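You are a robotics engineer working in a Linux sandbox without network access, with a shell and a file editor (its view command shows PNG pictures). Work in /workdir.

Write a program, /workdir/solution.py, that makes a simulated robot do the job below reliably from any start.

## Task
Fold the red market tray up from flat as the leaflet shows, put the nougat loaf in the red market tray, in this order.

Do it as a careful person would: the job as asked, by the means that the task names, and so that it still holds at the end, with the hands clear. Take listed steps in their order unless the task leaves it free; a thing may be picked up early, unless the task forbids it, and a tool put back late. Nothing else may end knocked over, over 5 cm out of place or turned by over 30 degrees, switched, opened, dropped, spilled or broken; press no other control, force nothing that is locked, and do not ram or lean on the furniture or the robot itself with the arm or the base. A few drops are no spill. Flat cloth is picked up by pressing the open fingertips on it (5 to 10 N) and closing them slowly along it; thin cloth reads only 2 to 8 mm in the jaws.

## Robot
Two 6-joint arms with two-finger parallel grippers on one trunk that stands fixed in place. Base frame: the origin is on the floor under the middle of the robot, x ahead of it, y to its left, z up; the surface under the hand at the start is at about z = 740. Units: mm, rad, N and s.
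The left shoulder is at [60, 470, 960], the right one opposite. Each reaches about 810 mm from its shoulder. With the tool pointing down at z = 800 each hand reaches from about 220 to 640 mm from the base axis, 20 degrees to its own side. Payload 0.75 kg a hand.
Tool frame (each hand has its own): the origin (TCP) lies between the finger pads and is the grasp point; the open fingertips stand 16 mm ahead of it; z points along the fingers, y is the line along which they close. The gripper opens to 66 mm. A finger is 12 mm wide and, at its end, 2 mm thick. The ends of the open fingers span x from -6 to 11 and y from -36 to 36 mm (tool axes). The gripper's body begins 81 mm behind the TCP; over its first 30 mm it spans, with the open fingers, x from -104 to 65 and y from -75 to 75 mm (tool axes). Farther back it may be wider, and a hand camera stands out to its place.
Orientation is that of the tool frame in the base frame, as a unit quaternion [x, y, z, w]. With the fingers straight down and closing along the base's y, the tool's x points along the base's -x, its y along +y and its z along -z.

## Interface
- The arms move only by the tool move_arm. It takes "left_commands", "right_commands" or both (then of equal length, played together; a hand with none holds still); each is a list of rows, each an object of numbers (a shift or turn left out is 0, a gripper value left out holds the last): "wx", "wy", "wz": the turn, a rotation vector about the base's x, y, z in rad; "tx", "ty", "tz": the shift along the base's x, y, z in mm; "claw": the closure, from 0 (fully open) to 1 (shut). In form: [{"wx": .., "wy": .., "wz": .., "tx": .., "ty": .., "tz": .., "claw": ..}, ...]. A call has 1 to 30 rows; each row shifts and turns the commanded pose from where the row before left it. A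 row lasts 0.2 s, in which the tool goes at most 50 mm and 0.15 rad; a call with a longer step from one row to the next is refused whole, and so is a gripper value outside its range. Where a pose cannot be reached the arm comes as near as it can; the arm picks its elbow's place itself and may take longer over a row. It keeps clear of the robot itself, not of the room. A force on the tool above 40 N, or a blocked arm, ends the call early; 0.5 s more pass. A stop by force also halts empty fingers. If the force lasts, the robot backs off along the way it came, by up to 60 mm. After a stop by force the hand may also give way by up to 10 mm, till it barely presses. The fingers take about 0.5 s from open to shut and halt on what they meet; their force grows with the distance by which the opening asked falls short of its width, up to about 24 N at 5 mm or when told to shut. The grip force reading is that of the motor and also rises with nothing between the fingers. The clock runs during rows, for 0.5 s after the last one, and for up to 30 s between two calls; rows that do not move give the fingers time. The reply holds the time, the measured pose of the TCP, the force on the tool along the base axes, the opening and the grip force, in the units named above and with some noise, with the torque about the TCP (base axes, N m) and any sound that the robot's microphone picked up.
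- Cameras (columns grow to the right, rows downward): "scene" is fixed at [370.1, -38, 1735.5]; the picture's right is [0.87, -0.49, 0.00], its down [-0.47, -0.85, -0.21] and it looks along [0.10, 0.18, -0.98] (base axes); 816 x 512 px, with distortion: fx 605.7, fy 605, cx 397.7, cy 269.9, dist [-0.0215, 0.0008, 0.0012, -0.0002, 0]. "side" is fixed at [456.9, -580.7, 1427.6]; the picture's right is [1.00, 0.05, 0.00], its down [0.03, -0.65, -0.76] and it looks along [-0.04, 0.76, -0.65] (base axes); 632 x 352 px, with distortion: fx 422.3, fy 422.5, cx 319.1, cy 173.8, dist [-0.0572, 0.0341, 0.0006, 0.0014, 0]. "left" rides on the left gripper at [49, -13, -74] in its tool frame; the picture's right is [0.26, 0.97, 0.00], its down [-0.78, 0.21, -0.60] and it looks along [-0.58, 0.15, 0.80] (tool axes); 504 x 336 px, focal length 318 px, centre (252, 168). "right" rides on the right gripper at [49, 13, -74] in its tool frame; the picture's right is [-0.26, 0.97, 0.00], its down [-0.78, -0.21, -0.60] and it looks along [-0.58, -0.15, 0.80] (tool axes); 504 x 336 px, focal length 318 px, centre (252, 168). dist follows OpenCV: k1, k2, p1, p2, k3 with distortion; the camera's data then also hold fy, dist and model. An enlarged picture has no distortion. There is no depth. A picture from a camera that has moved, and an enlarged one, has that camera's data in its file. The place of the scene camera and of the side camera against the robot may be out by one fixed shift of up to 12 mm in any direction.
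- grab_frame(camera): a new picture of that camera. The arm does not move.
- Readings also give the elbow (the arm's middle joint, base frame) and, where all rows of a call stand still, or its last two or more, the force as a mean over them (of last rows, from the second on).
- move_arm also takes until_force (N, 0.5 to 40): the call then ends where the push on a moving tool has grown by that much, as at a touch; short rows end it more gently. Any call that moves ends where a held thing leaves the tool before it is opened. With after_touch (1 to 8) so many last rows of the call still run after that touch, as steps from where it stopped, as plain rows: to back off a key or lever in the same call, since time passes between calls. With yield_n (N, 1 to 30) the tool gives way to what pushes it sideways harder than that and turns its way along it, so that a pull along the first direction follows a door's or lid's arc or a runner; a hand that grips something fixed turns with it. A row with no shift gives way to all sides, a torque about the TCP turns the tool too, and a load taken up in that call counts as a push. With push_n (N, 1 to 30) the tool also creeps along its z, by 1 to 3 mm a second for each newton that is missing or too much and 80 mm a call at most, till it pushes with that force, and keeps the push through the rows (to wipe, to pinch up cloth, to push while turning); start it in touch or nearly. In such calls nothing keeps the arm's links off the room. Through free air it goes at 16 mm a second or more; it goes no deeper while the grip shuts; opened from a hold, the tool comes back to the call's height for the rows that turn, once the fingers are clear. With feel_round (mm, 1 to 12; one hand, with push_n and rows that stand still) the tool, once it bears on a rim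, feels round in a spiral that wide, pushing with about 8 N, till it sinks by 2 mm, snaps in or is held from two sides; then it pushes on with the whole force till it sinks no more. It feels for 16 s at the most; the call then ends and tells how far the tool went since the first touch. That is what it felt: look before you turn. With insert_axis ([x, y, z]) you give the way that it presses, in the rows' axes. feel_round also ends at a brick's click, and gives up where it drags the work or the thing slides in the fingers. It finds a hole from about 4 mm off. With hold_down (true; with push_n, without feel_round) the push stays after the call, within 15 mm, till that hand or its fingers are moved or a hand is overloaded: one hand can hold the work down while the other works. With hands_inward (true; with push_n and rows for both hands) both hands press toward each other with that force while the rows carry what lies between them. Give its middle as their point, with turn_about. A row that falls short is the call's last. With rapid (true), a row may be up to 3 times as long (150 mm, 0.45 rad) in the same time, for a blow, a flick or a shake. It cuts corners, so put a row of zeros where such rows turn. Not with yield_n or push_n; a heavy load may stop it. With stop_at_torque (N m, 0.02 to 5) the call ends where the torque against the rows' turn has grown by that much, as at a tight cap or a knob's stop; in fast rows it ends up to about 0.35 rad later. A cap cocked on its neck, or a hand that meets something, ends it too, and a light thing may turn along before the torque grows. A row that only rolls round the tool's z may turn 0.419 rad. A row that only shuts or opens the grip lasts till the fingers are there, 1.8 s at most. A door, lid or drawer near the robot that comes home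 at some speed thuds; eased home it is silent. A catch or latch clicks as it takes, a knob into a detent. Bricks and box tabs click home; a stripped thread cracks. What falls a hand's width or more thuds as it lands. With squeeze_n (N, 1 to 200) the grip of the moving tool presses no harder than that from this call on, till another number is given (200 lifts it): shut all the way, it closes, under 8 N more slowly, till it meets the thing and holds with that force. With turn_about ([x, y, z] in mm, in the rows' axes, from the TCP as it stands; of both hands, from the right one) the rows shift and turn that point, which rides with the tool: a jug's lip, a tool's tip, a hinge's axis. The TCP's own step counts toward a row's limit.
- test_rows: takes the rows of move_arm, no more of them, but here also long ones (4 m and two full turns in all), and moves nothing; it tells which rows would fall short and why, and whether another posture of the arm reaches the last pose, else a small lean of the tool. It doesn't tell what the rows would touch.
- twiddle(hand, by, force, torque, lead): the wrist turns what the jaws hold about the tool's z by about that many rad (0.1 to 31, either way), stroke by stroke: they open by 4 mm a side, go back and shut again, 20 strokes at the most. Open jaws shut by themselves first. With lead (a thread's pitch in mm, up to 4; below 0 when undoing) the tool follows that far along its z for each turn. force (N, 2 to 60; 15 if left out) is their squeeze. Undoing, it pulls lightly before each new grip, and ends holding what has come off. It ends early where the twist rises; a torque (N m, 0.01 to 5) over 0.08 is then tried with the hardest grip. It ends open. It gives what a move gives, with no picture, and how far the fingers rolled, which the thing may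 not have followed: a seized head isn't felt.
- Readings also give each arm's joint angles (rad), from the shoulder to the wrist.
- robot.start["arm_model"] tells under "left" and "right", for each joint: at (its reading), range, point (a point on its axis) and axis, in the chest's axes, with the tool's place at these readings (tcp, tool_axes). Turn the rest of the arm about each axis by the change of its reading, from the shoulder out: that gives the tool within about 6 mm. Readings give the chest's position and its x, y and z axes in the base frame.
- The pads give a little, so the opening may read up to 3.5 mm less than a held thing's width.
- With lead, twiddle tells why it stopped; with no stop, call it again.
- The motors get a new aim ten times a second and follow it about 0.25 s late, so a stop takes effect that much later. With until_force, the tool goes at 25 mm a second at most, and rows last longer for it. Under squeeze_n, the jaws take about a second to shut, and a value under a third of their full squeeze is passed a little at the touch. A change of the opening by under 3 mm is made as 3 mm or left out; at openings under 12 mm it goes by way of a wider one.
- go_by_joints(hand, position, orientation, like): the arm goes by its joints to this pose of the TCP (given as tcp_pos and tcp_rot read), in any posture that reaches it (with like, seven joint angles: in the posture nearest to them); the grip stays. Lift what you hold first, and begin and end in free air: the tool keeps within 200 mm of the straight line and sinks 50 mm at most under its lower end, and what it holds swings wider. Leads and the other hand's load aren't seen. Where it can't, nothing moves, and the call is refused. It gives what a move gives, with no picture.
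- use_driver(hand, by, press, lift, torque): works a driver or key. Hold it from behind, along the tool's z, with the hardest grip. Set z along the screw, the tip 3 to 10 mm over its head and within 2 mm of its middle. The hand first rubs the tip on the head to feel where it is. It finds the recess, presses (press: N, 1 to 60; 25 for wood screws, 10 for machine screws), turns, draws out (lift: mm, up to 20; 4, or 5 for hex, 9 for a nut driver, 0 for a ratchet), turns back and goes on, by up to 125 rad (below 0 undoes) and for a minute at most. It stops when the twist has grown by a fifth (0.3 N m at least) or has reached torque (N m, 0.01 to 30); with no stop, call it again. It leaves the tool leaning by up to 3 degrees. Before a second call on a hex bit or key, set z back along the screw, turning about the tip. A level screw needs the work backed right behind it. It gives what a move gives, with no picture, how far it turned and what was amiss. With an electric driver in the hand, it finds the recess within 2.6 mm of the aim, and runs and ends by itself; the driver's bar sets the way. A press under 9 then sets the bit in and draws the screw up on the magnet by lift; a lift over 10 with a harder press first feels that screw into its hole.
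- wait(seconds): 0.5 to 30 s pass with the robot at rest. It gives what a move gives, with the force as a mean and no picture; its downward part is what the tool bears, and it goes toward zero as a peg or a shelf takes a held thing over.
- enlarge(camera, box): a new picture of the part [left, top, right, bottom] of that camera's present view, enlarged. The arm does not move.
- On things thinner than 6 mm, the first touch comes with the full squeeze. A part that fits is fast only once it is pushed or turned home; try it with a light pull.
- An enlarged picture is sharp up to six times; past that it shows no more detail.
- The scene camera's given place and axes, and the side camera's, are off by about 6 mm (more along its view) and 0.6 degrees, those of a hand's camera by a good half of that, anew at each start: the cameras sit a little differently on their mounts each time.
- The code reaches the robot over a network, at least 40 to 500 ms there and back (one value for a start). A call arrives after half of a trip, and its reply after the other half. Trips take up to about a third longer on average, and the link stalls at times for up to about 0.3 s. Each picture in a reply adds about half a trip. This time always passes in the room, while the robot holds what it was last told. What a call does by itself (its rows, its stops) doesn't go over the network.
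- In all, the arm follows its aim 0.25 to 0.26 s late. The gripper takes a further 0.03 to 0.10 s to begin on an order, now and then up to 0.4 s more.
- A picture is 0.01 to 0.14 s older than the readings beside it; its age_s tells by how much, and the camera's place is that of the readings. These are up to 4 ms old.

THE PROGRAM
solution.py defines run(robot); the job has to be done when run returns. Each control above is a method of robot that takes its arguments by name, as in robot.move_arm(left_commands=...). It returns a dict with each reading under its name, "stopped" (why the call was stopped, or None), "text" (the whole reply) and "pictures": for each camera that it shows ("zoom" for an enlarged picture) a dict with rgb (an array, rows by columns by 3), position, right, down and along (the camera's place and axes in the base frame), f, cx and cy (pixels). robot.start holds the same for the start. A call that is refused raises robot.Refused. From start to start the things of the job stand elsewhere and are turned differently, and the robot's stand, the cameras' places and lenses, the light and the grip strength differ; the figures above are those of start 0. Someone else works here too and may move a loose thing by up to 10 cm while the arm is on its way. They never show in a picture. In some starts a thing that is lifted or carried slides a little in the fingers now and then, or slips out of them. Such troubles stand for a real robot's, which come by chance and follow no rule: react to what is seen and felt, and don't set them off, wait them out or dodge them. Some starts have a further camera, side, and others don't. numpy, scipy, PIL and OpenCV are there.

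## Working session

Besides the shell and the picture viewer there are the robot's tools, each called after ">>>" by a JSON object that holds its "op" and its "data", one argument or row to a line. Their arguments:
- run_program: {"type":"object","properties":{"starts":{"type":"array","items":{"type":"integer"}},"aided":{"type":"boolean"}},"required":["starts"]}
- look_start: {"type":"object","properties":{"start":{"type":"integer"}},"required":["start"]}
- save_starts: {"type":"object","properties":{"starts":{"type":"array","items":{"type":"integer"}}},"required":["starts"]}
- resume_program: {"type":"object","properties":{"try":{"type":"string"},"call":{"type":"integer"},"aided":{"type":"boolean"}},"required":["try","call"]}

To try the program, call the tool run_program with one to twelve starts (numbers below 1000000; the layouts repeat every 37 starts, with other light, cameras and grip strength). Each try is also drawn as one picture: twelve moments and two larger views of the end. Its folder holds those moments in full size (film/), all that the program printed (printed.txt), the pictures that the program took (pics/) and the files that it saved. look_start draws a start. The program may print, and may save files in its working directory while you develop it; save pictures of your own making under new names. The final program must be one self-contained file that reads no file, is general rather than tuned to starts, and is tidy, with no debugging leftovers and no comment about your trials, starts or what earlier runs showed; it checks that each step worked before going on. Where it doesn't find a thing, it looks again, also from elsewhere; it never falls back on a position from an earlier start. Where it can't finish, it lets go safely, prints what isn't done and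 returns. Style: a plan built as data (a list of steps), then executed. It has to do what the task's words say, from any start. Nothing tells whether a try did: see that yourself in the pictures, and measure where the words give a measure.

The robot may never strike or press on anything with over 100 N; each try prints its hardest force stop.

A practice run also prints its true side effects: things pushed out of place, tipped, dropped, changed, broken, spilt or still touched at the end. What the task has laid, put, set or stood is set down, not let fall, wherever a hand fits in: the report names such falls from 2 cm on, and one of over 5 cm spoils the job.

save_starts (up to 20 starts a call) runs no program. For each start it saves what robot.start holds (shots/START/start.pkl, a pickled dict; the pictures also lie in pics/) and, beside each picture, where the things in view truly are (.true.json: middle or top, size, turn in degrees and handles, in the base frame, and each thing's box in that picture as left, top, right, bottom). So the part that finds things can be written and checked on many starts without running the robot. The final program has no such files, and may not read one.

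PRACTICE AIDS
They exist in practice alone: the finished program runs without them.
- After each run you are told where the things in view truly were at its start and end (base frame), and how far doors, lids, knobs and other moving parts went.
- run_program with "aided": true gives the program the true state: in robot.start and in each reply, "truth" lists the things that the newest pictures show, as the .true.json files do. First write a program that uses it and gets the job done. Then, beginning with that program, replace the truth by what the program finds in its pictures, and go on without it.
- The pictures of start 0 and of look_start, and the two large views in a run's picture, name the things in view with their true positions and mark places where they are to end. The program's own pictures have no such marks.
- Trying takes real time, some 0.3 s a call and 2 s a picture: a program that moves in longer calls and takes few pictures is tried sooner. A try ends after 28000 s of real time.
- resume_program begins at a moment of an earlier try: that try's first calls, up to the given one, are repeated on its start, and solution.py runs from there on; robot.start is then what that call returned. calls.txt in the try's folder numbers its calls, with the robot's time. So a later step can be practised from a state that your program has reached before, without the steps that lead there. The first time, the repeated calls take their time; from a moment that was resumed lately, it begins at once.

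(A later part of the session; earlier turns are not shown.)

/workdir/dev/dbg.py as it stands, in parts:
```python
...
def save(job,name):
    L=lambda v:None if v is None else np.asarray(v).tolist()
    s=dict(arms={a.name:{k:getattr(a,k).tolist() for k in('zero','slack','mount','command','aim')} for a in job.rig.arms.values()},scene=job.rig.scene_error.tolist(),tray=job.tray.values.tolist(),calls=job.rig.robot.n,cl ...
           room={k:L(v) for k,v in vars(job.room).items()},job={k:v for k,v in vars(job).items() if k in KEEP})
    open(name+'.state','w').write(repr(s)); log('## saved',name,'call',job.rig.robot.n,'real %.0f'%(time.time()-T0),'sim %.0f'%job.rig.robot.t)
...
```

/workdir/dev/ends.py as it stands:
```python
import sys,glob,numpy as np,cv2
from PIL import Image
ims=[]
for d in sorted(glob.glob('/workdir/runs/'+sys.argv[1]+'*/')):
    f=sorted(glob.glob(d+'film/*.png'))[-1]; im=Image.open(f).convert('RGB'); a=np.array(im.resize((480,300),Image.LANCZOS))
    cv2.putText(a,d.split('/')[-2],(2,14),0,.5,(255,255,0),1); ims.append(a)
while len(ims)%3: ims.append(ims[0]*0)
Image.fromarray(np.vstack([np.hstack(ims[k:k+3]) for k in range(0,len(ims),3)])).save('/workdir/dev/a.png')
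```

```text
truly, at the end (base frame, mm): red market tray middle [395.0, -54.0, 741.0], turned -91.0 degrees; nougat loaf middle [393.0, -50.0, 759.0], turned -91.0 degrees; red market tray inside top [399.0, -54.0, 742.0], turned -91.0 degrees; red market tray right wall top middle [392.0, -143.0, 788.0], turned to 92.8 degrees (shut 90.0, open 0.0); red market tray right front ear middle [363.0, -142.0, 763.0], turned to 89.5 degrees (shut 90.0, open 0.0); red market tray right outer wall middle [392.0, -145.0, 765.0], turned to 89.4 degrees (shut 90.0, open 0.0); red market tray right inner wall middle [393.0, -140.0, 765.0], turned to 87.4 degrees (shut 90.0, open 0.0); red market tray right back ear middle [422.0, -143.0, 763.0], turned to 89.4 degrees (shut 90.0, open 0.0); red market tray front wall middle [343.0, -53.0, 764.0], turned to 90.6 degrees (shut 90.0, open 0.0); red market tray left wall top middle [397.0, 35.0, 788.0], turned to 88.8 degrees (shut 90.0, open 0.0); red market tray left front ear middle [367.0, 35.0, 763.0], turned to 89.4 degrees (shut 90.0, open 0.0); red market tray back wall middle [447.0, -55.0, 764.0], turned to 89.2 degrees (shut 90.0, open 0.0); red market tray left outer wall middle [397.0, 37.0, 765.0], turned to 89.4 degrees (shut 90.0, open 0.0)
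truly, parts that move: red market tray left back ear turns from 90 (shut) to 0 (open) degrees: 0 at the start, 0 to 144.9 on the way, 89.4 at the end; red market tray left outer wall turns from 90 (shut) to 0 (open) degrees: 0 at the start, -4.5 to 90.7 on the way, 89.4 at the end; red market tray left wall top turns from 90 (shut) to 0 (open) degrees: -0 at the start, -0 to 136.9 on the way, 88.8 at the end; red market tray left inner wall turns from 90 (shut) to 0 (open) degrees: -0 at the start, -0 to 119.8 on the way, 90.5 at the end; red market tray back wall turns from 90 (shut) to 0 (open) degrees: -0 at the start, -0.1 to 130.4 on the way, 89.2 at the end; red market tray left front ear turns from 90 (shut) to 0 (open) degrees: -0 at the start, -0 to 143.1 on the way, 89.4 at the end; red market tray front wall turns from 90 (shut) to 0 (open) degrees: -0 at the start, -0.1 to 130.7 on the way, 90.6 at the end; red market tray right back ear turns from 90 (shut) to 0 (open) degrees: 0 at the start, -2.3 to 144.9 on the way, 89.4 at the end
The tray is folded and the loaf lies in it.

start 2829: the program ran to its end; ended at 1152 s after 448 calls; force stops 0; side effects: none; picture: runs/105_start2829/film.png
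truly, at the start (base frame, mm): red market tray middle [474.0, 145.0, 741.0], turned -74.0 degrees; nougat loaf middle [440.0, -203.0, 757.0], turned -6.0 degrees; red market tray inside top [478.0, 146.0, 742.0], turned -74.0 degrees; red market tray left front ear middle [373.0, 231.0, 741.0], turned to -0.0 degrees (shut 90.0, open 0.0); red market tray left outer wall middle [443.0, 255.0, 741.0], turned to 0.0 degrees (shut 90.0, open 0.0); red market tray left wall top middle [436.0, 280.0, 741.0], turned to -0.0 degrees (shut 90.0, open 0.0); red market tray left inner wall middle [429.0, 304.0, 741.0], turned to -0.0 degrees (shut 90.0, open 0.0); red market tray left back ear middle [515.0, 271.0, 741.0], turned to 0.0 degrees (shut 90.0, open 0.0); red market tray right front ear middle [433.0, 18.0, 741.0], turned to 0.0 degrees (shut 90.0, open 0.0); red market tray front wall middle [401.0, 124.0, 741.0], turned to -0.0 degrees (shut 90.0, open 0.0); red market tray back wall middle [547.0, 165.0, 741.0], turned to -0.0 degrees (shut 90.0, open 0.0); red market tray right inner wall middle [519.0, -15.0, 741.0], turned to -0.0 degrees (shut 90.0, open 0.0); red market tray right wall top middle [512.0, 10.0, 741.0], turned to -0.0 degrees (shut 90.0, open 0.0); red market tray right outer wall middle [505.0, 35.0, 741.0], turned to 0.0 degrees (shut 90.0, open 0.0); red market tray right back ear middle [575.0, 58.0, 741.0], turned to 0.0 degrees (shut 90.0, open 0.0); leaflet middle [802.0, 169.0, 873.0], turned -94.0 degrees
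truly, at the end (base frame, mm): red market tray middle [405.0, -21.0, 741.0], turned -91.0 degrees; nougat loaf middle [404.0, -29.0, 759.0], turned -91.0 degrees; red market tray inside top [409.0, -21.0, 742.0], turned -91.0 degrees; red market tray right wall top middle [403.0, -110.0, 788.0], turned to 95.5 degrees (shut 90.0, open 0.0); red market tray right front ear middle [374.0, -109.0, 763.0], turned to 89.4 degrees (shut 90.0, open 0.0); red market tray right outer wall middle [403.0, -112.0, 765.0], turned to 89.5 degrees (shut 90.0, open 0.0); red market tray right inner wall middle [404.0, -107.0, 764.0], turned to 84.5 degrees (shut 90.0, open 0.0); red market tray right back ear middle [433.0, -111.0, 763.0], turned to 89.4 degrees (shut 90.0, open 0.0); red market tray left wall top middle [407.0, 67.0, 788.0], turned to 87.8 degrees (shut 90.0, open 0.0); red market tray left front ear middle [378.0, 68.0, 763.0], turned to 89.4 degrees (shut 90.0, open 0.0); red market tray left outer wall middle [407.0, 70.0, 765.0], turned to 89.4 degrees (shut 90.0, open 0.0); red market tray left inner wall middle [407.0, 65.0, 765.0], turned to 91.5 degrees (shut 90.0, open 0.0); red market tray left back ear middle [437.0, 67.0, 763.0], turned to 89.4 degrees (shut 90.0, open 0.0)
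truly, parts that move: red market tray left front ear turns from 90 (shut) to 0 (open) degrees: -0 at the start, -0 to 143.6 on the way, 89.4 at the end; red market tray left outer wall turns from 90 (shut) to 0 (open) degrees: 0 at the start, -4.1 to 90.5 on the way, 89.4 at the end; red market tray left wall top turns from 90 (shut) to 0 (open) degrees: -0 at the start, -0 to 140.2 on the way, 87.8 at the end; red market tray left inner wall turns from 90 (shut) to 0 (open) degrees: -0 at the start, -0 to 115.7 on the way, 91.5 at the end; red market tray left back ear turns from 90 (shut) to 0 (open) degrees: 0 at the start, 0 to 145.1 on the way, 89.4 at the end; red market tray right front ear turns from 90 (shut) to 0 (open) degrees: 0 at the start, -0.7 to 141.6 on the way, 89.4 at the end; red market tray front wall turns from 90 (shut) to 0 (open) degrees: -0 at the start, -0.2 to 130.3 on the way, 90.1 at the end; red market tray back wall turns from 90 (shut) to 0 (open) degrees: -0 at the start, -0 to 131.6 on the way, 89.2 at the end
The tray is folded and the loaf lies in it.

start 2871: the program ran to its end; ended at 1179 s after 443 calls; force stops 0; side effects: none; picture: runs/105_start2871/film.png
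truly, at the start (base frame, mm): red market tray middle [465.0, 173.0, 741.0], turned 99.0 degrees; nougat loaf middle [566.0, -189.0, 757.0], turned -109.0 degrees; red market tray inside top [461.0, 172.0, 742.0], turned 99.0 degrees; red market tray back wall middle [390.0, 162.0, 741.0], turned to -0.0 degrees (shut 90.0, open 0.0); red market tray right back ear middle [376.0, 272.0, 741.0], turned to 0.0 degrees (shut 90.0, open 0.0); red market tray right outer wall middle [448.0, 286.0, 741.0], turned to 0.0 degrees (shut 90.0, open 0.0); red market tray right wall top middle [444.0, 312.0, 741.0], turned to -0.0 degrees (shut 90.0, open 0.0); red market tray left back ear middle [408.0, 53.0, 741.0], turned to 0.0 degrees (shut 90.0, open 0.0); red market tray right inner wall middle [441.0, 337.0, 741.0], turned to -0.0 degrees (shut 90.0, open 0.0); red market tray front wall middle [540.0, 184.0, 741.0], turned to -0.0 degrees (shut 90.0, open 0.0); red market tray right front ear middle [522.0, 293.0, 741.0], turned to 0.0 degrees (shut 90.0, open 0.0); red market tray left outer wall middle [482.0, 60.0, 741.0], turned to 0.0 degrees (shut 90.0, open 0.0); hive body middle [372.0, -950.0, 791.0], turned -90.0 degrees; red market tray left wall top middle [486.0, 34.0, 741.0], turned to -0.0 degrees (shut 90.0, open 0.0); hive roof middle [550.0, -895.0, 778.0], turned -90.0 degrees; red market tray left front ear middle [555.0, 74.0, 741.0], turned to -0.0 degrees (shut 90.0, open 0.0)
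truly, at the end (base frame, mm): red market tray middle [395.0, -20.0, 741.0], turned 88.0 degrees; nougat loaf middle [393.0, -23.0, 759.0], turned -90.0 degrees; red market tray inside top [391.0, -20.0, 742.0], turned 88.0 degrees; red market tray left wall top middle [392.0, -109.0, 788.0], turned to 90.1 degrees (shut 90.0, open 0.0); red market tray left back ear middle [363.0, -108.0, 763.0], turned to 89.4 degrees (shut 90.0, open 0.0); red market tray left outer wall middle [392.0, -111.0, 765.0], turned to 89.4 degrees (shut 90.0, open 0.0); red market tray left inner wall middle [392.0, -106.0, 765.0], turned to 89.7 degrees (shut 90.0, open 0.0); red market tray left front ear middle [422.0, -110.0, 763.0], turned to 89.4 degrees (shut 90.0, open 0.0); red market tray right wall top middle [397.0, 69.0, 788.0], turned to 88.2 degrees (shut 90.0, open 0.0); red market tray right back ear middle [368.0, 69.0, 763.0], turned to 89.4 degrees (shut 90.0, open 0.0); red market tray right outer wall middle [397.0, 71.0, 765.0], turned to 89.4 degrees (shut 90.0, open 0.0); red market tray right inner wall middle [397.0, 66.0, 765.0], turned to 91.1 degrees (shut 90.0, open 0.0); red market tray right front ear middle [427.0, 68.0, 763.0], turned to 89.4 degrees (shut 90.0, open 0.0)
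truly, parts that move: red market tray back wall turns from 90 (shut) to 0 (open) degrees: -0 at the start, -0 to 130.3 on the way, 90.3 at the end; red market tray right back ear turns from 90 (shut) to 0 (open) degrees: 0 at the start, 0 to 145 on the way, 89.4 at the end; red market tray right outer wall turns from 90 (shut) to 0 (open) degrees: 0 at the start, -5.2 to 90.6 on the way, 89.4 at the end; red market tray right wall top turns from 90 (shut) to 0 (open) degrees: -0 at the start, -0 to 138.2 on the way, 88.2 at the end; red market tray left back ear turns from 90 (shut) to 0 (open) degrees: 0 at the start, -1.1 to 143.9 on the way, 89.4 at the end; red market tray right inner wall turns from 90 (shut) to 0 (open) degrees: -0 at the start, -0 to 116.8 on the way, 91.1 at the end; red market tray front wall turns from 90 (shut) to 0 (open) degrees: -0 at the start, -0.1 to 132 on the way, 89.2 at the end; red market tray right front ear turns from 90 (shut) to 0 (open) degrees: 0 at the start, 0 to 144.5 on the way, 89.4 at the end
The tray is folded and the loaf lies in it.

start 2911: the program ran to its end; ended at 1121 s after 438 calls; force stops 0; side effects: none; picture: runs/105_start2911/film.png
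truly, at the start (base frame, mm): red market tray middle [443.0, 285.0, 741.0], turned 132.0 degrees; nougat loaf middle [445.0, -241.0, 757.0], turned 144.0 degrees; red market tray inside top [440.0, 282.0, 742.0], turned 132.0 degrees; red market tray right front ear middle [423.0, 416.0, 741.0], turned to 0.0 degrees (shut 90.0, open 0.0); red market tray right wall top middle [349.0, 389.0, 741.0], turned to -0.0 degrees (shut 90.0, open 0.0); red market tray right outer wall middle [366.0, 369.0, 741.0], turned to 0.0 degrees (shut 90.0, open 0.0); red market tray right inner wall middle [332.0, 407.0, 741.0], turned to -0.0 degrees (shut 90.0, open 0.0); red market tray right back ear middle [314.0, 317.0, 741.0], turned to 0.0 degrees (shut 90.0, open 0.0); red market tray front wall middle [499.0, 336.0, 741.0], turned to -0.0 degrees (shut 90.0, open 0.0); red market tray back wall middle [387.0, 234.0, 741.0], turned to -0.0 degrees (shut 90.0, open 0.0); red market tray left front ear middle [573.0, 253.0, 741.0], turned to -0.0 degrees (shut 90.0, open 0.0); red market tray left outer wall middle [520.0, 200.0, 741.0], turned to 0.0 degrees (shut 90.0, open 0.0); red market tray left back ear middle [463.0, 153.0, 741.0], turned to 0.0 degrees (shut 90.0, open 0.0); red market tray left wall top middle [538.0, 181.0, 741.0], turned to -0.0 degrees (shut 90.0, open 0.0); red market tray left inner wall middle [555.0, 162.0, 741.0], turned to -0.0 degrees (shut 90.0, open 0.0)
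truly, at the end (base frame, mm): red market tray middle [396.0, -21.0, 741.0], turned 89.0 degrees; nougat loaf middle [397.0, -29.0, 759.0], turned -92.0 degrees; red market tray inside top [392.0, -20.0, 742.0], turned 89.0 degrees; red market tray left wall top middle [394.0, -109.0, 788.0], turned to 90.3 degrees (shut 90.0, open 0.0); red market tray left back ear middle [365.0, -109.0, 762.0], turned to 89.5 degrees (shut 90.0, open 0.0); red market tray left outer wall middle [394.0, -112.0, 765.0], turned to 89.4 degrees (shut 90.0, open 0.0); red market tray left inner wall middle [394.0, -107.0, 765.0], turned to 89.8 degrees (shut 90.0, open 0.0); red market tray left front ear middle [424.0, -110.0, 763.0], turned to 89.4 degrees (shut 90.0, open 0.0); red market tray right wall top middle [398.0, 68.0, 788.0], turned to 88.6 degrees (shut 90.0, open 0.0); red market tray right back ear middle [369.0, 69.0, 762.0], turned to 89.5 degrees (shut 90.0, open 0.0); red market tray right outer wall middle [398.0, 70.0, 765.0], turned to 89.4 degrees (shut 90.0, open 0.0); red market tray right inner wall middle [398.0, 65.0, 765.0], turned to 90.7 degrees (shut 90.0, open 0.0); red market tray right front ear middle [428.0, 67.0, 763.0], turned to 89.4 degrees (shut 90.0, open 0.0)
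truly, parts that move: red market tray right front ear turns from 90 (shut) to 0 (open) degrees: 0 at the start, 0 to 145.6 on the way, 89.4 at the end; red market tray right wall top turns from 90 (shut) to 0 (open) degrees: -0 at the start, -0 to 133.9 on the way, 88.6 at the end; red market tray right outer wall turns from 90 (shut) to 0 (open) degrees: 0 at the start, -5.5 to 90.6 on the way, 89.4 at the end; red market tray right inner wall turns from 90 (shut) to 0 (open) degrees: -0 at the start, -0.5 to 120.4 on the way, 90.7 at the end; red market tray right back ear turns from 90 (shut) to 0 (open) degrees: 0 at the start, 0 to 142 on the way, 89.5 at the end; red market tray front wall turns from 90 (shut) to 0 (open) degrees: -0 at the start, -0 to 131.1 on the way, 89.3 at the end; red market tray back wall turns from 90 (shut) to 0 (open) degrees: -0 at the start, -0.1 to 129.9 on the way, 91.2 at the end; red market tray left front ear turns from 90 (shut) to 0 (open) degrees: -0 at the start, -2 to 146.2 on the way, 89.4 at the end
put the loaf in the tray: missed the loaf
The tray is folded and the loaf lies in it.

start 2951: the program ran to its end; ended at 1261 s after 454 calls; force stops 0; side effects: none; picture: runs/105_start2951/film.png
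truly, at the start (base frame, mm): red market tray middle [445.0, 103.0, 741.0], turned 170.0 degrees; nougat loaf middle [440.0, -219.0, 757.0], turned -110.0 degrees; red market tray inside top [444.0, 99.0, 742.0], turned 170.0 degrees; red market tray right front ear middle [349.0, 195.0, 741.0], turned to 0.0 degrees (shut 90.0, open 0.0); red market tray right outer wall middle [332.0, 123.0, 741.0], turned to 0.0 degrees (shut 90.0, open 0.0); red market tray front wall middle [458.0, 177.0, 741.0], turned to -0.0 degrees (shut 90.0, open 0.0); red market tray right wall top middle [307.0, 127.0, 741.0], turned to -0.0 degrees (shut 90.0, open 0.0); red market tray right inner wall middle [282.0, 132.0, 741.0], turned to -0.0 degrees (shut 90.0, open 0.0); red market tray right back ear middle [323.0, 49.0, 741.0], turned to 0.0 degrees (shut 90.0, open 0.0); red market tray back wall middle [432.0, 28.0, 741.0], turned to -0.0 degrees (shut 90.0, open 0.0); red market tray left front ear middle [567.0, 157.0, 741.0], turned to -0.0 degrees (shut 90.0, open 0.0); red market tray left outer wall middle [557.0, 83.0, 741.0], turned to 0.0 degrees (shut 90.0, open 0.0); red market tray left back ear middle [541.0, 11.0, 741.0], turned to 0.0 degrees (shut 90.0, open 0.0); red market tray left wall top middle [583.0, 79.0, 741.0], turned to -0.0 degrees (shut 90.0, open 0.0); red market tray left inner wall middle [608.0, 74.0, 741.0], turned to -0.0 degrees (shut 90.0, open 0.0)
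truly, at the end (base frame, mm): red market tray middle [403.0, -19.0, 741.0], turned 88.0 degrees; nougat loaf middle [402.0, -24.0, 759.0], turned 88.0 degrees; red market tray inside top [399.0, -19.0, 742.0], turned 88.0 degrees; red market tray left wall top middle [400.0, -108.0, 788.0], turned to 92.2 degrees (shut 90.0, open 0.0); red market tray left back ear middle [370.0, -106.0, 763.0], turned to 89.4 degrees (shut 90.0, open 0.0); red market tray left outer wall middle [400.0, -110.0, 765.0], turned to 89.5 degrees (shut 90.0, open 0.0); red market tray left inner wall middle [400.0, -105.0, 765.0], turned to 88.2 degrees (shut 90.0, open 0.0); red market tray left front ear middle [430.0, -109.0, 763.0], turned to 89.4 degrees (shut 90.0, open 0.0); red market tray right wall top middle [406.0, 70.0, 788.0], turned to 87.8 degrees (shut 90.0, open 0.0); red market tray right back ear middle [377.0, 71.0, 763.0], turned to 89.4 degrees (shut 90.0, open 0.0); red market tray right outer wall middle [406.0, 72.0, 765.0], turned to 89.4 degrees (shut 90.0, open 0.0); red market tray right inner wall middle [406.0, 67.0, 765.0], turned to 91.3 degrees (shut 90.0, open 0.0); red market tray right front ear middle [436.0, 69.0, 763.0], turned to 89.4 degrees (shut 90.0, open 0.0)
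truly, parts that move: red market tray right front ear turns from 90 (shut) to 0 (open) degrees: 0 at the start, -1.4 to 144.9 on the way, 89.4 at the end; red market tray right outer wall turns from 90 (shut) to 0 (open) degrees: 0 at the start, -4.6 to 90.6 on the way, 89.4 at the end; red market tray front wall turns from 90 (shut) to 0 (open) degrees: -0 at the start, -0.2 to 130.5 on the way, 89.2 at the end; red market tray right wall top turns from 90 (shut) to 0 (open) degrees: -0 at the start, -0 to 133.5 on the way, 87.8 at the end; red market tray right inner wall turns from 90 (shut) to 0 (open) degrees: -0 at the start, -0 to 118.4 on the way, 91.3 at the end; red market tray right back ear turns from 90 (shut) to 0 (open) degrees: 0 at the start, 0 to 144.3 on the way, 89.4 at the end; red market tray back wall turns from 90 (shut) to 0 (open) degrees: -0 at the start, -0 to 130 on the way, 90.1 at the end; red market tray left front ear turns from 90 (shut) to 0 (open) degrees: -0 at the start, -0 to 144.2 on the way, 89.4 at the end
The tray is folded and the loaf lies in it.

start 2993: the program ran to its end; ended at 1200 s after 445 calls; force stops 0; side effects: none; picture: runs/105_start2993/film.png
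truly, at the start (base frame, mm): red market tray middle [401.0, 69.0, 741.0], turned 48.0 degrees; nougat loaf middle [466.0, -238.0, 757.0], turned -103.0 degrees; red market tray inside top [398.0, 72.0, 742.0], turned 48.0 degrees; red market tray back wall middle [345.0, 120.0, 741.0], turned to -0.0 degrees (shut 90.0, open 0.0); red market tray left back ear middle [272.0, 37.0, 741.0], turned to 0.0 degrees (shut 90.0, open 0.0); red market tray right back ear middle [420.0, 201.0, 741.0], turned to 0.0 degrees (shut 90.0, open 0.0); red market tray left outer wall middle [324.0, -16.0, 741.0], turned to 0.0 degrees (shut 90.0, open 0.0); red market tray right outer wall middle [478.0, 154.0, 741.0], turned to 0.0 degrees (shut 90.0, open 0.0); red market tray left wall top middle [307.0, -35.0, 741.0], turned to -0.0 degrees (shut 90.0, open 0.0); red market tray front wall middle [457.0, 18.0, 741.0], turned to -0.0 degrees (shut 90.0, open 0.0); red market tray right wall top middle [495.0, 173.0, 741.0], turned to -0.0 degrees (shut 90.0, open 0.0); red market tray left inner wall middle [290.0, -54.0, 741.0], turned to -0.0 degrees (shut 90.0, open 0.0); red market tray left front ear middle [381.0, -63.0, 741.0], turned to -0.0 degrees (shut 90.0, open 0.0); red market tray right inner wall middle [512.0, 192.0, 741.0], turned to -0.0 degrees (shut 90.0, open 0.0); red market tray right front ear middle [530.0, 102.0, 741.0], turned to 0.0 degrees (shut 90.0, open 0.0); leaflet middle [721.0, 84.0, 873.0], turned -82.0 degrees
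truly, at the end (base frame, mm): red market tray middle [407.0, -14.0, 741.0], turned 89.0 degrees; nougat loaf middle [407.0, -16.0, 759.0], turned -91.0 degrees; red market tray inside top [403.0, -14.0, 742.0], turned 89.0 degrees; red market tray left wall top middle [405.0, -103.0, 788.0], turned to 92.1 degrees (shut 90.0, open 0.0); red market tray left back ear middle [375.0, -102.0, 763.0], turned to 89.5 degrees (shut 90.0, open 0.0); red market tray left outer wall middle [405.0, -105.0, 765.0], turned to 89.4 degrees (shut 90.0, open 0.0); red market tray left inner wall middle [405.0, -101.0, 765.0], turned to 87.9 degrees (shut 90.0, open 0.0); red market tray left front ear middle [435.0, -104.0, 763.0], turned to 89.4 degrees (shut 90.0, open 0.0); red market tray right wall top middle [408.0, 74.0, 788.0], turned to 88.1 degrees (shut 90.0, open 0.0); red market tray right back ear middle [379.0, 75.0, 763.0], turned to 89.4 degrees (shut 90.0, open 0.0); red market tray right outer wall middle [408.0, 77.0, 765.0], turned to 89.4 degrees (shut 90.0, open 0.0); red market tray right inner wall middle [408.0, 71.0, 765.0], turned to 91.2 degrees (shut 90.0, open 0.0); red market tray right front ear middle [438.0, 74.0, 763.0], turned to 89.4 degrees (shut 90.0, open 0.0)
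truly, parts that move: red market tray back wall turns from 90 (shut) to 0 (open) degrees: -0 at the start, -0.1 to 130.8 on the way, 90.4 at the end; red market tray left back ear turns from 90 (shut) to 0 (open) degrees: 0 at the start, -1.2 to 147.5 on the way, 89.5 at the end; red market tray right back ear turns from 90 (shut) to 0 (open) degrees: 0 at the start, 0 to 142.1 on the way, 89.4 at the end; red market tray left outer wall turns from 90 (shut) to 0 (open) degrees: 0 at the start, -11 to 90.6 on the way, 89.4 at the end; red market tray right outer wall turns from 90 (shut) to 0 (open) degrees: 0 at the start, -3.6 to 90.5 on the way, 89.4 at the end; red market tray left wall top turns from 90 (shut) to 0 (open) degrees: -0 at the start, -1.9 to 136.7 on the way, 92.1 at the end; red market tray front wall turns from 90 (shut) to 0 (open) degrees: -0 at the start, -0.2 to 132.5 on the way, 89.2 at the end; red market tray right wall top turns from 90 (shut) to 0 (open) degrees: -0 at the start, -0.1 to 138 on the way, 88.1 at the end
The tray is folded and the loaf lies in it.

start 3033: the program ran to its end; ended at 1143 s after 448 calls; force stops 0; side effects: none; picture: runs/105_start3033/film.png
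truly, at the start (base frame, mm): red market tray middle [424.0, 136.0, 741.0], turned -72.0 degrees; nougat loaf middle [554.0, -160.0, 757.0], turned 88.0 degrees; red market tray inside top [428.0, 137.0, 742.0], turned -72.0 degrees; red market tray front wall middle [352.0, 113.0, 741.0], turned to -0.0 degrees (shut 90.0, open 0.0); red market tray left front ear middle [320.0, 219.0, 741.0], turned to -0.0 degrees (shut 90.0, open 0.0); hive body middle [372.0, -900.0, 791.0], turned -90.0 degrees; red market tray left outer wall middle [389.0, 245.0, 741.0], turned to 0.0 degrees (shut 90.0, open 0.0); red market tray left wall top middle [381.0, 270.0, 741.0], turned to -0.0 degrees (shut 90.0, open 0.0); red market tray left inner wall middle [374.0, 294.0, 741.0], turned to -0.0 degrees (shut 90.0, open 0.0); hive roof middle [550.0, -845.0, 778.0], turned -90.0 degrees; red market tray right front ear middle [388.0, 8.0, 741.0], turned to 0.0 degrees (shut 90.0, open 0.0); red market tray left back ear middle [461.0, 264.0, 741.0], turned to 0.0 degrees (shut 90.0, open 0.0); red market tray back wall middle [496.0, 159.0, 741.0], turned to -0.0 degrees (shut 90.0, open 0.0); red market tray right outer wall middle [460.0, 27.0, 741.0], turned to 0.0 degrees (shut 90.0, open 0.0); red market tray right wall top middle [467.0, 3.0, 741.0], turned to -0.0 degrees (shut 90.0, open 0.0); red market tray right back ear middle [529.0, 54.0, 741.0], turned to 0.0 degrees (shut 90.0, open 0.0)
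truly, at the end (base frame, mm): red market tray middle [397.0, -15.0, 741.0], turned -88.0 degrees; nougat loaf middle [398.0, -16.0, 759.0], turned 92.0 degrees; red market tray inside top [401.0, -15.0, 742.0], turned -88.0 degrees; red market tray right wall top middle [400.0, -104.0, 788.0], turned to 92.7 degrees (shut 90.0, open 0.0); red market tray right front ear middle [371.0, -105.0, 762.0], turned to 89.5 degrees (shut 90.0, open 0.0); red market tray right outer wall middle [400.0, -106.0, 765.0], turned to 89.4 degrees (shut 90.0, open 0.0); red market tray right inner wall middle [400.0, -101.0, 765.0], turned to 87.2 degrees (shut 90.0, open 0.0); red market tray right back ear middle [430.0, -102.0, 763.0], turned to 89.4 degrees (shut 90.0, open 0.0); red market tray left wall top middle [394.0, 74.0, 788.0], turned to 87.8 degrees (shut 90.0, open 0.0); red market tray left front ear middle [364.0, 72.0, 762.0], turned to 89.5 degrees (shut 90.0, open 0.0); red market tray left outer wall middle [394.0, 76.0, 765.0], turned to 89.4 degrees (shut 90.0, open 0.0); red market tray left inner wall middle [394.0, 71.0, 765.0], turned to 91.4 degrees (shut 90.0, open 0.0); red market tray left back ear middle [424.0, 75.0, 763.0], turned to 89.4 degrees (shut 90.0, open 0.0)
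truly, parts that move: red market tray front wall turns from 90 (shut) to 0 (open) degrees: -0 at the start, -0 to 129.9 on the way, 91.1 at the end; red market tray left front ear turns from 90 (shut) to 0 (open) degrees: -0 at the start, -0 to 144 on the way, 89.5 at the end; red market tray left outer wall turns from 90 (shut) to 0 (open) degrees: 0 at the start, -6.3 to 90.6 on the way, 89.4 at the end; red market tray left wall top turns from 90 (shut) to 0 (open) degrees: -0 at the start, -0 to 138.4 on the way, 87.8 at the end; red market tray left inner wall turns from 90 (shut) to 0 (open) degrees: -0 at the start, -0.8 to 114.7 on the way, 91.4 at the end; red market tray right front ear turns from 90 (shut) to 0 (open) degrees: 0 at the start, -1.6 to 141.6 on the way, 89.5 at the end; red market tray left back ear turns from 90 (shut) to 0 (open) degrees: 0 at the start, 0 to 147.3 on the way, 89.4 at the end; red market tray back wall turns from 90 (shut) to 0 (open) degrees: -0 at the start, -0 to 132.1 on the way, 89.3 at the end
The tray is folded and the loaf lies in it.
```

```bash
cd /workdir && cat src/[a-z]_*.py | cmp - solution.py && cmp solution.py runs/105_start3033/solution.py && echo same; python3 dev/ends.py 105; cp dev/a.png dev/ends105.png; for s in 2620 2911; do ls runs/105_start$s/pics | grep png | tail -14 | tr '\n' ' '; echo; done; cat dev/mont.py
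```

```text
same
477_right.png 483_zoom.png 491_right.png 492_zoom.png 497_right.png 501_right.png 504_zoom.png 507_right.png 513_zoom.png 522_right.png 523_zoom.png 527_right.png 540_right.png 543_zoom.png 
404_zoom.png 438_right.png 439_zoom.png 444_left.png 445_zoom.png 448_right.png 450_zoom.png 453_right.png 460_zoom.png 468_right.png 469_zoom.png 473_right.png 486_right.png 489_zoom.png 
"""mont.py RUN SUBSTRING COLS WIDTH [slice] -> dev/a.png"""
import sys,glob,numpy as np,cv2
from PIL import Image
d=sorted(glob.glob('/workdir/runs/'+(sys.argv[1] if sys.argv[1]!='-' else '')+'*/'))[-1]
fs=[f for f in sorted(glob.glob(d+'pics/*.png')) if any(s in f.split('/')[-1] for s in sys.argv[2].split(','))]
if len(sys.argv)>5: fs=eval('fs['+sys.argv[5]+']')
cols,W=int(sys.argv[3]),int(sys.argv[4]); H=W*2//3; ims=[]
for f in fs:
    im=Image.open(f).convert('RGB'); k=min(W/im.width,H/im.height); c=Image.new('RGB',(W,H)); c.paste(im.resize((int(im.width*k),int(im.height*k)),Image.LANCZOS)); a=np.array(c)
    cv2.putText(a,f.split('/')[-1][:-4],(2,14),0,.5,(255,255,0),1); ims.append(a)
while len(ims)%cols: ims.append(ims[0]*0)
Image.fromarray(np.vstack([np.hstack(ims[k:k+cols]) for k in range(0,len(ims),cols)])).save('/workdir/dev/a.png'); print(d,len(fs))
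```

View /workdir/dev/ends105.png

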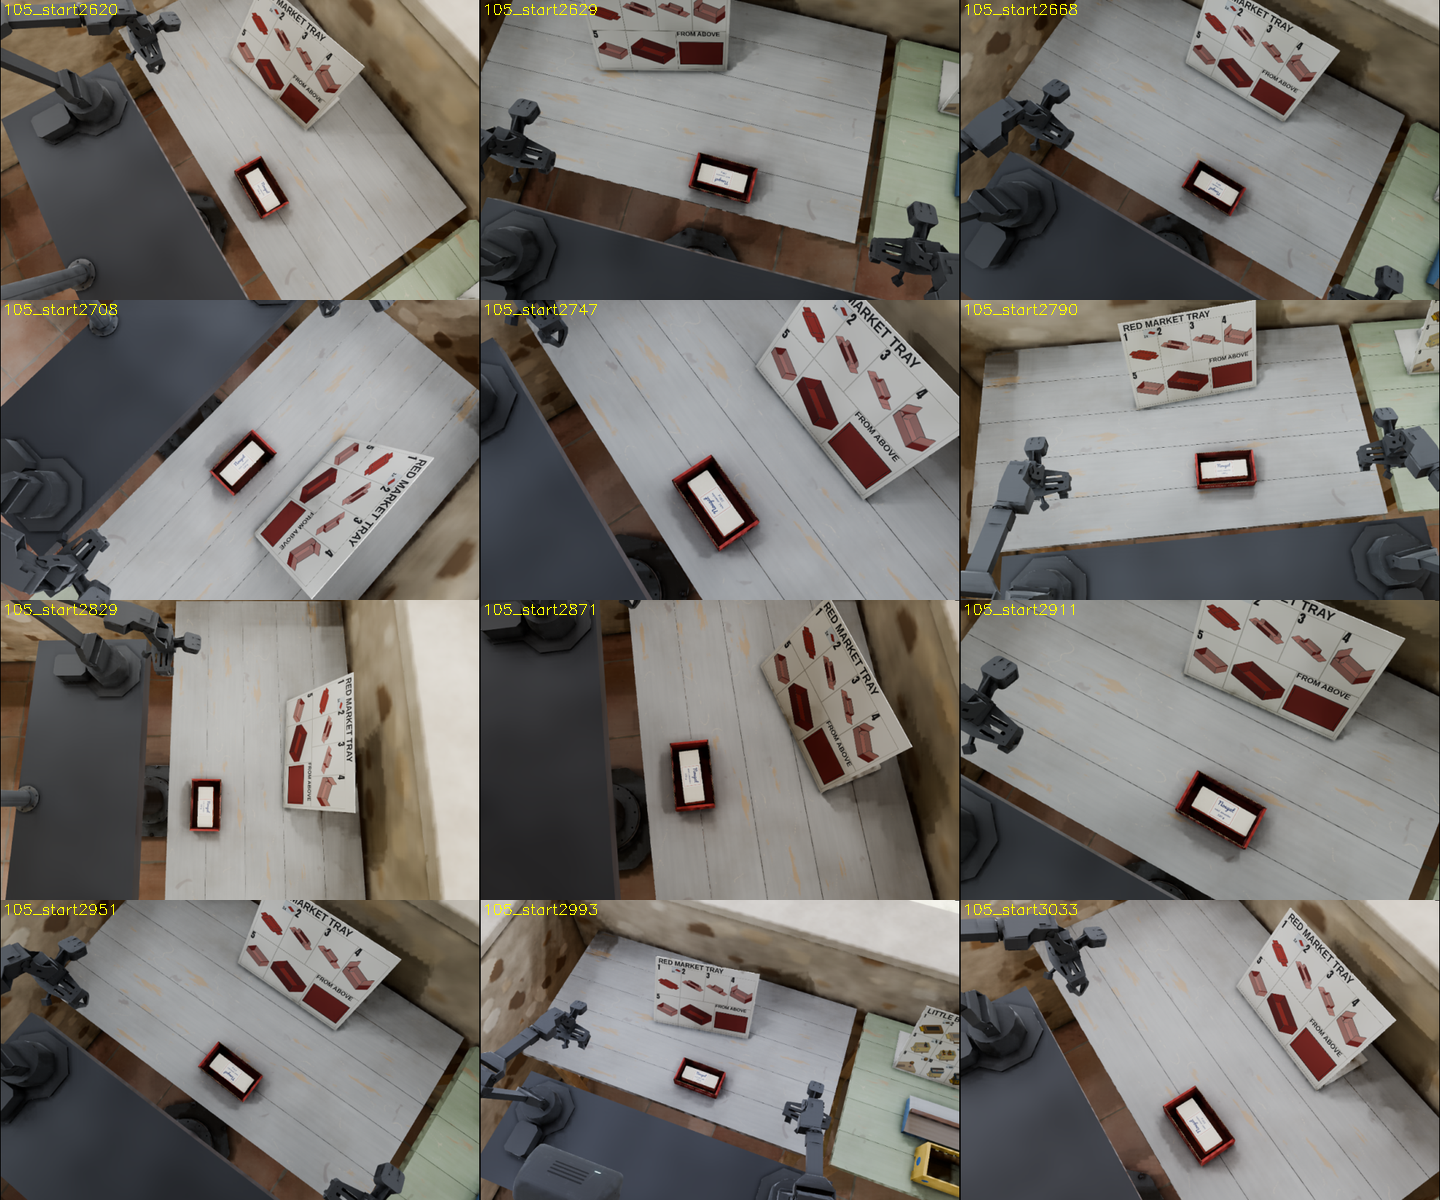

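```bash
cd /workdir && python3 dev/mont.py 105_start2620 left,right,zoom 5 320 -15: && cp dev/a.png dev/b.png && python3 dev/mont.py 105_start2911 left,right,zoom 5 320 -15: && python3 -c "
from PIL import Image
a,b=Image.open('dev/b.png'),Image.open('dev/a.png'); c=Image.new('RGB',(a.width,a.height+b.height+10),'white'); c.paste(a); c.paste(b,(0,a.height+10)); c.save('dev/c.png')"; grep -n -i -E "open\(|pickle|truth|trial|start [0-9]|debug|TODO" solution.py; awk 'length>120' solution.py | wc -l; head -20 solution.py
```

```text
/workdir/runs/105_start2620/ 15
/workdir/runs/105_start2911/ 15
0
"""Fold the red market tray up from flat and put the nougat loaf into it.

Lengths are in mm, forces in N and angles in degrees (joint angles in rad).
A pose is a 4 x 4 matrix.
"""
import math
from collections import namedtuple
from itertools import product

import cv2
import numpy as np
from scipy.ndimage import map_coordinates, maximum_filter
from scipy.optimize import least_squares
from scipy.spatial.transform import Rotation

TABLE = 740.0
HANDS = ("left", "right")


class Failed(Exception):
```

View /workdir/dev/c.png

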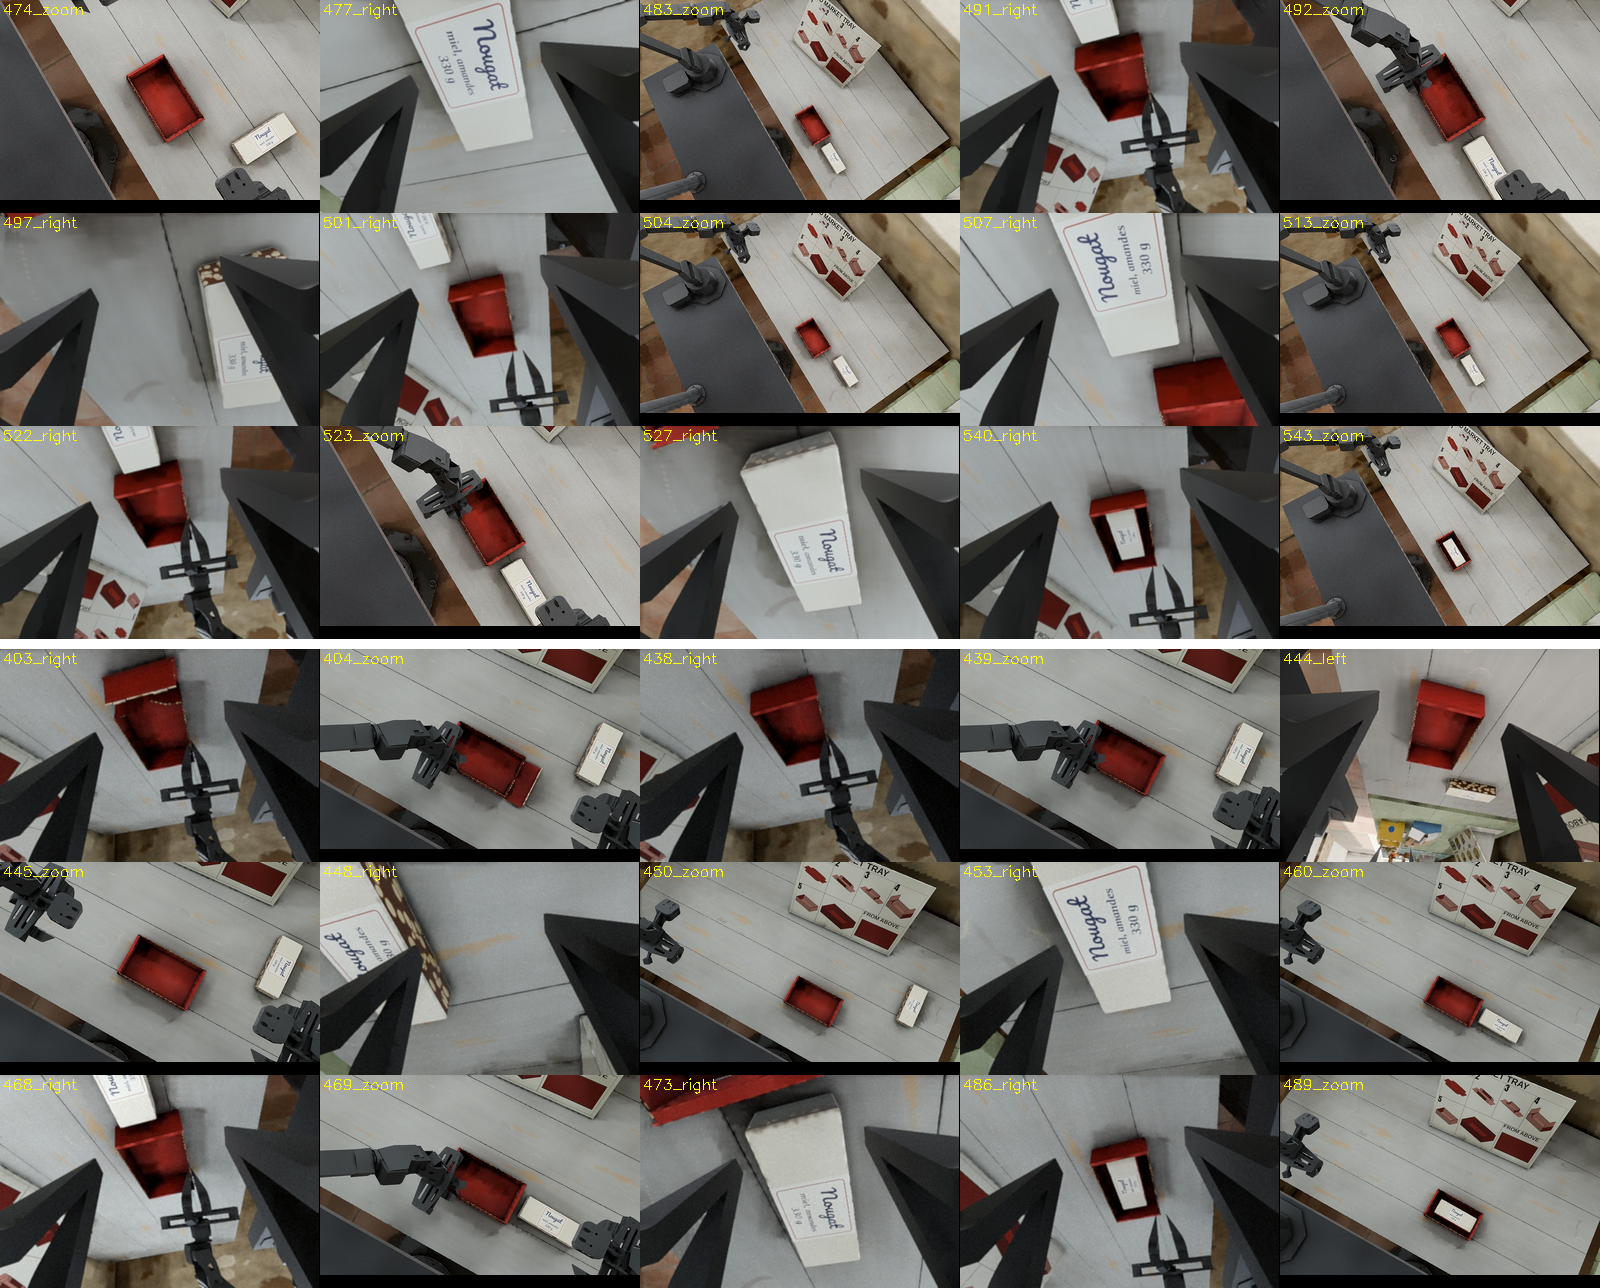

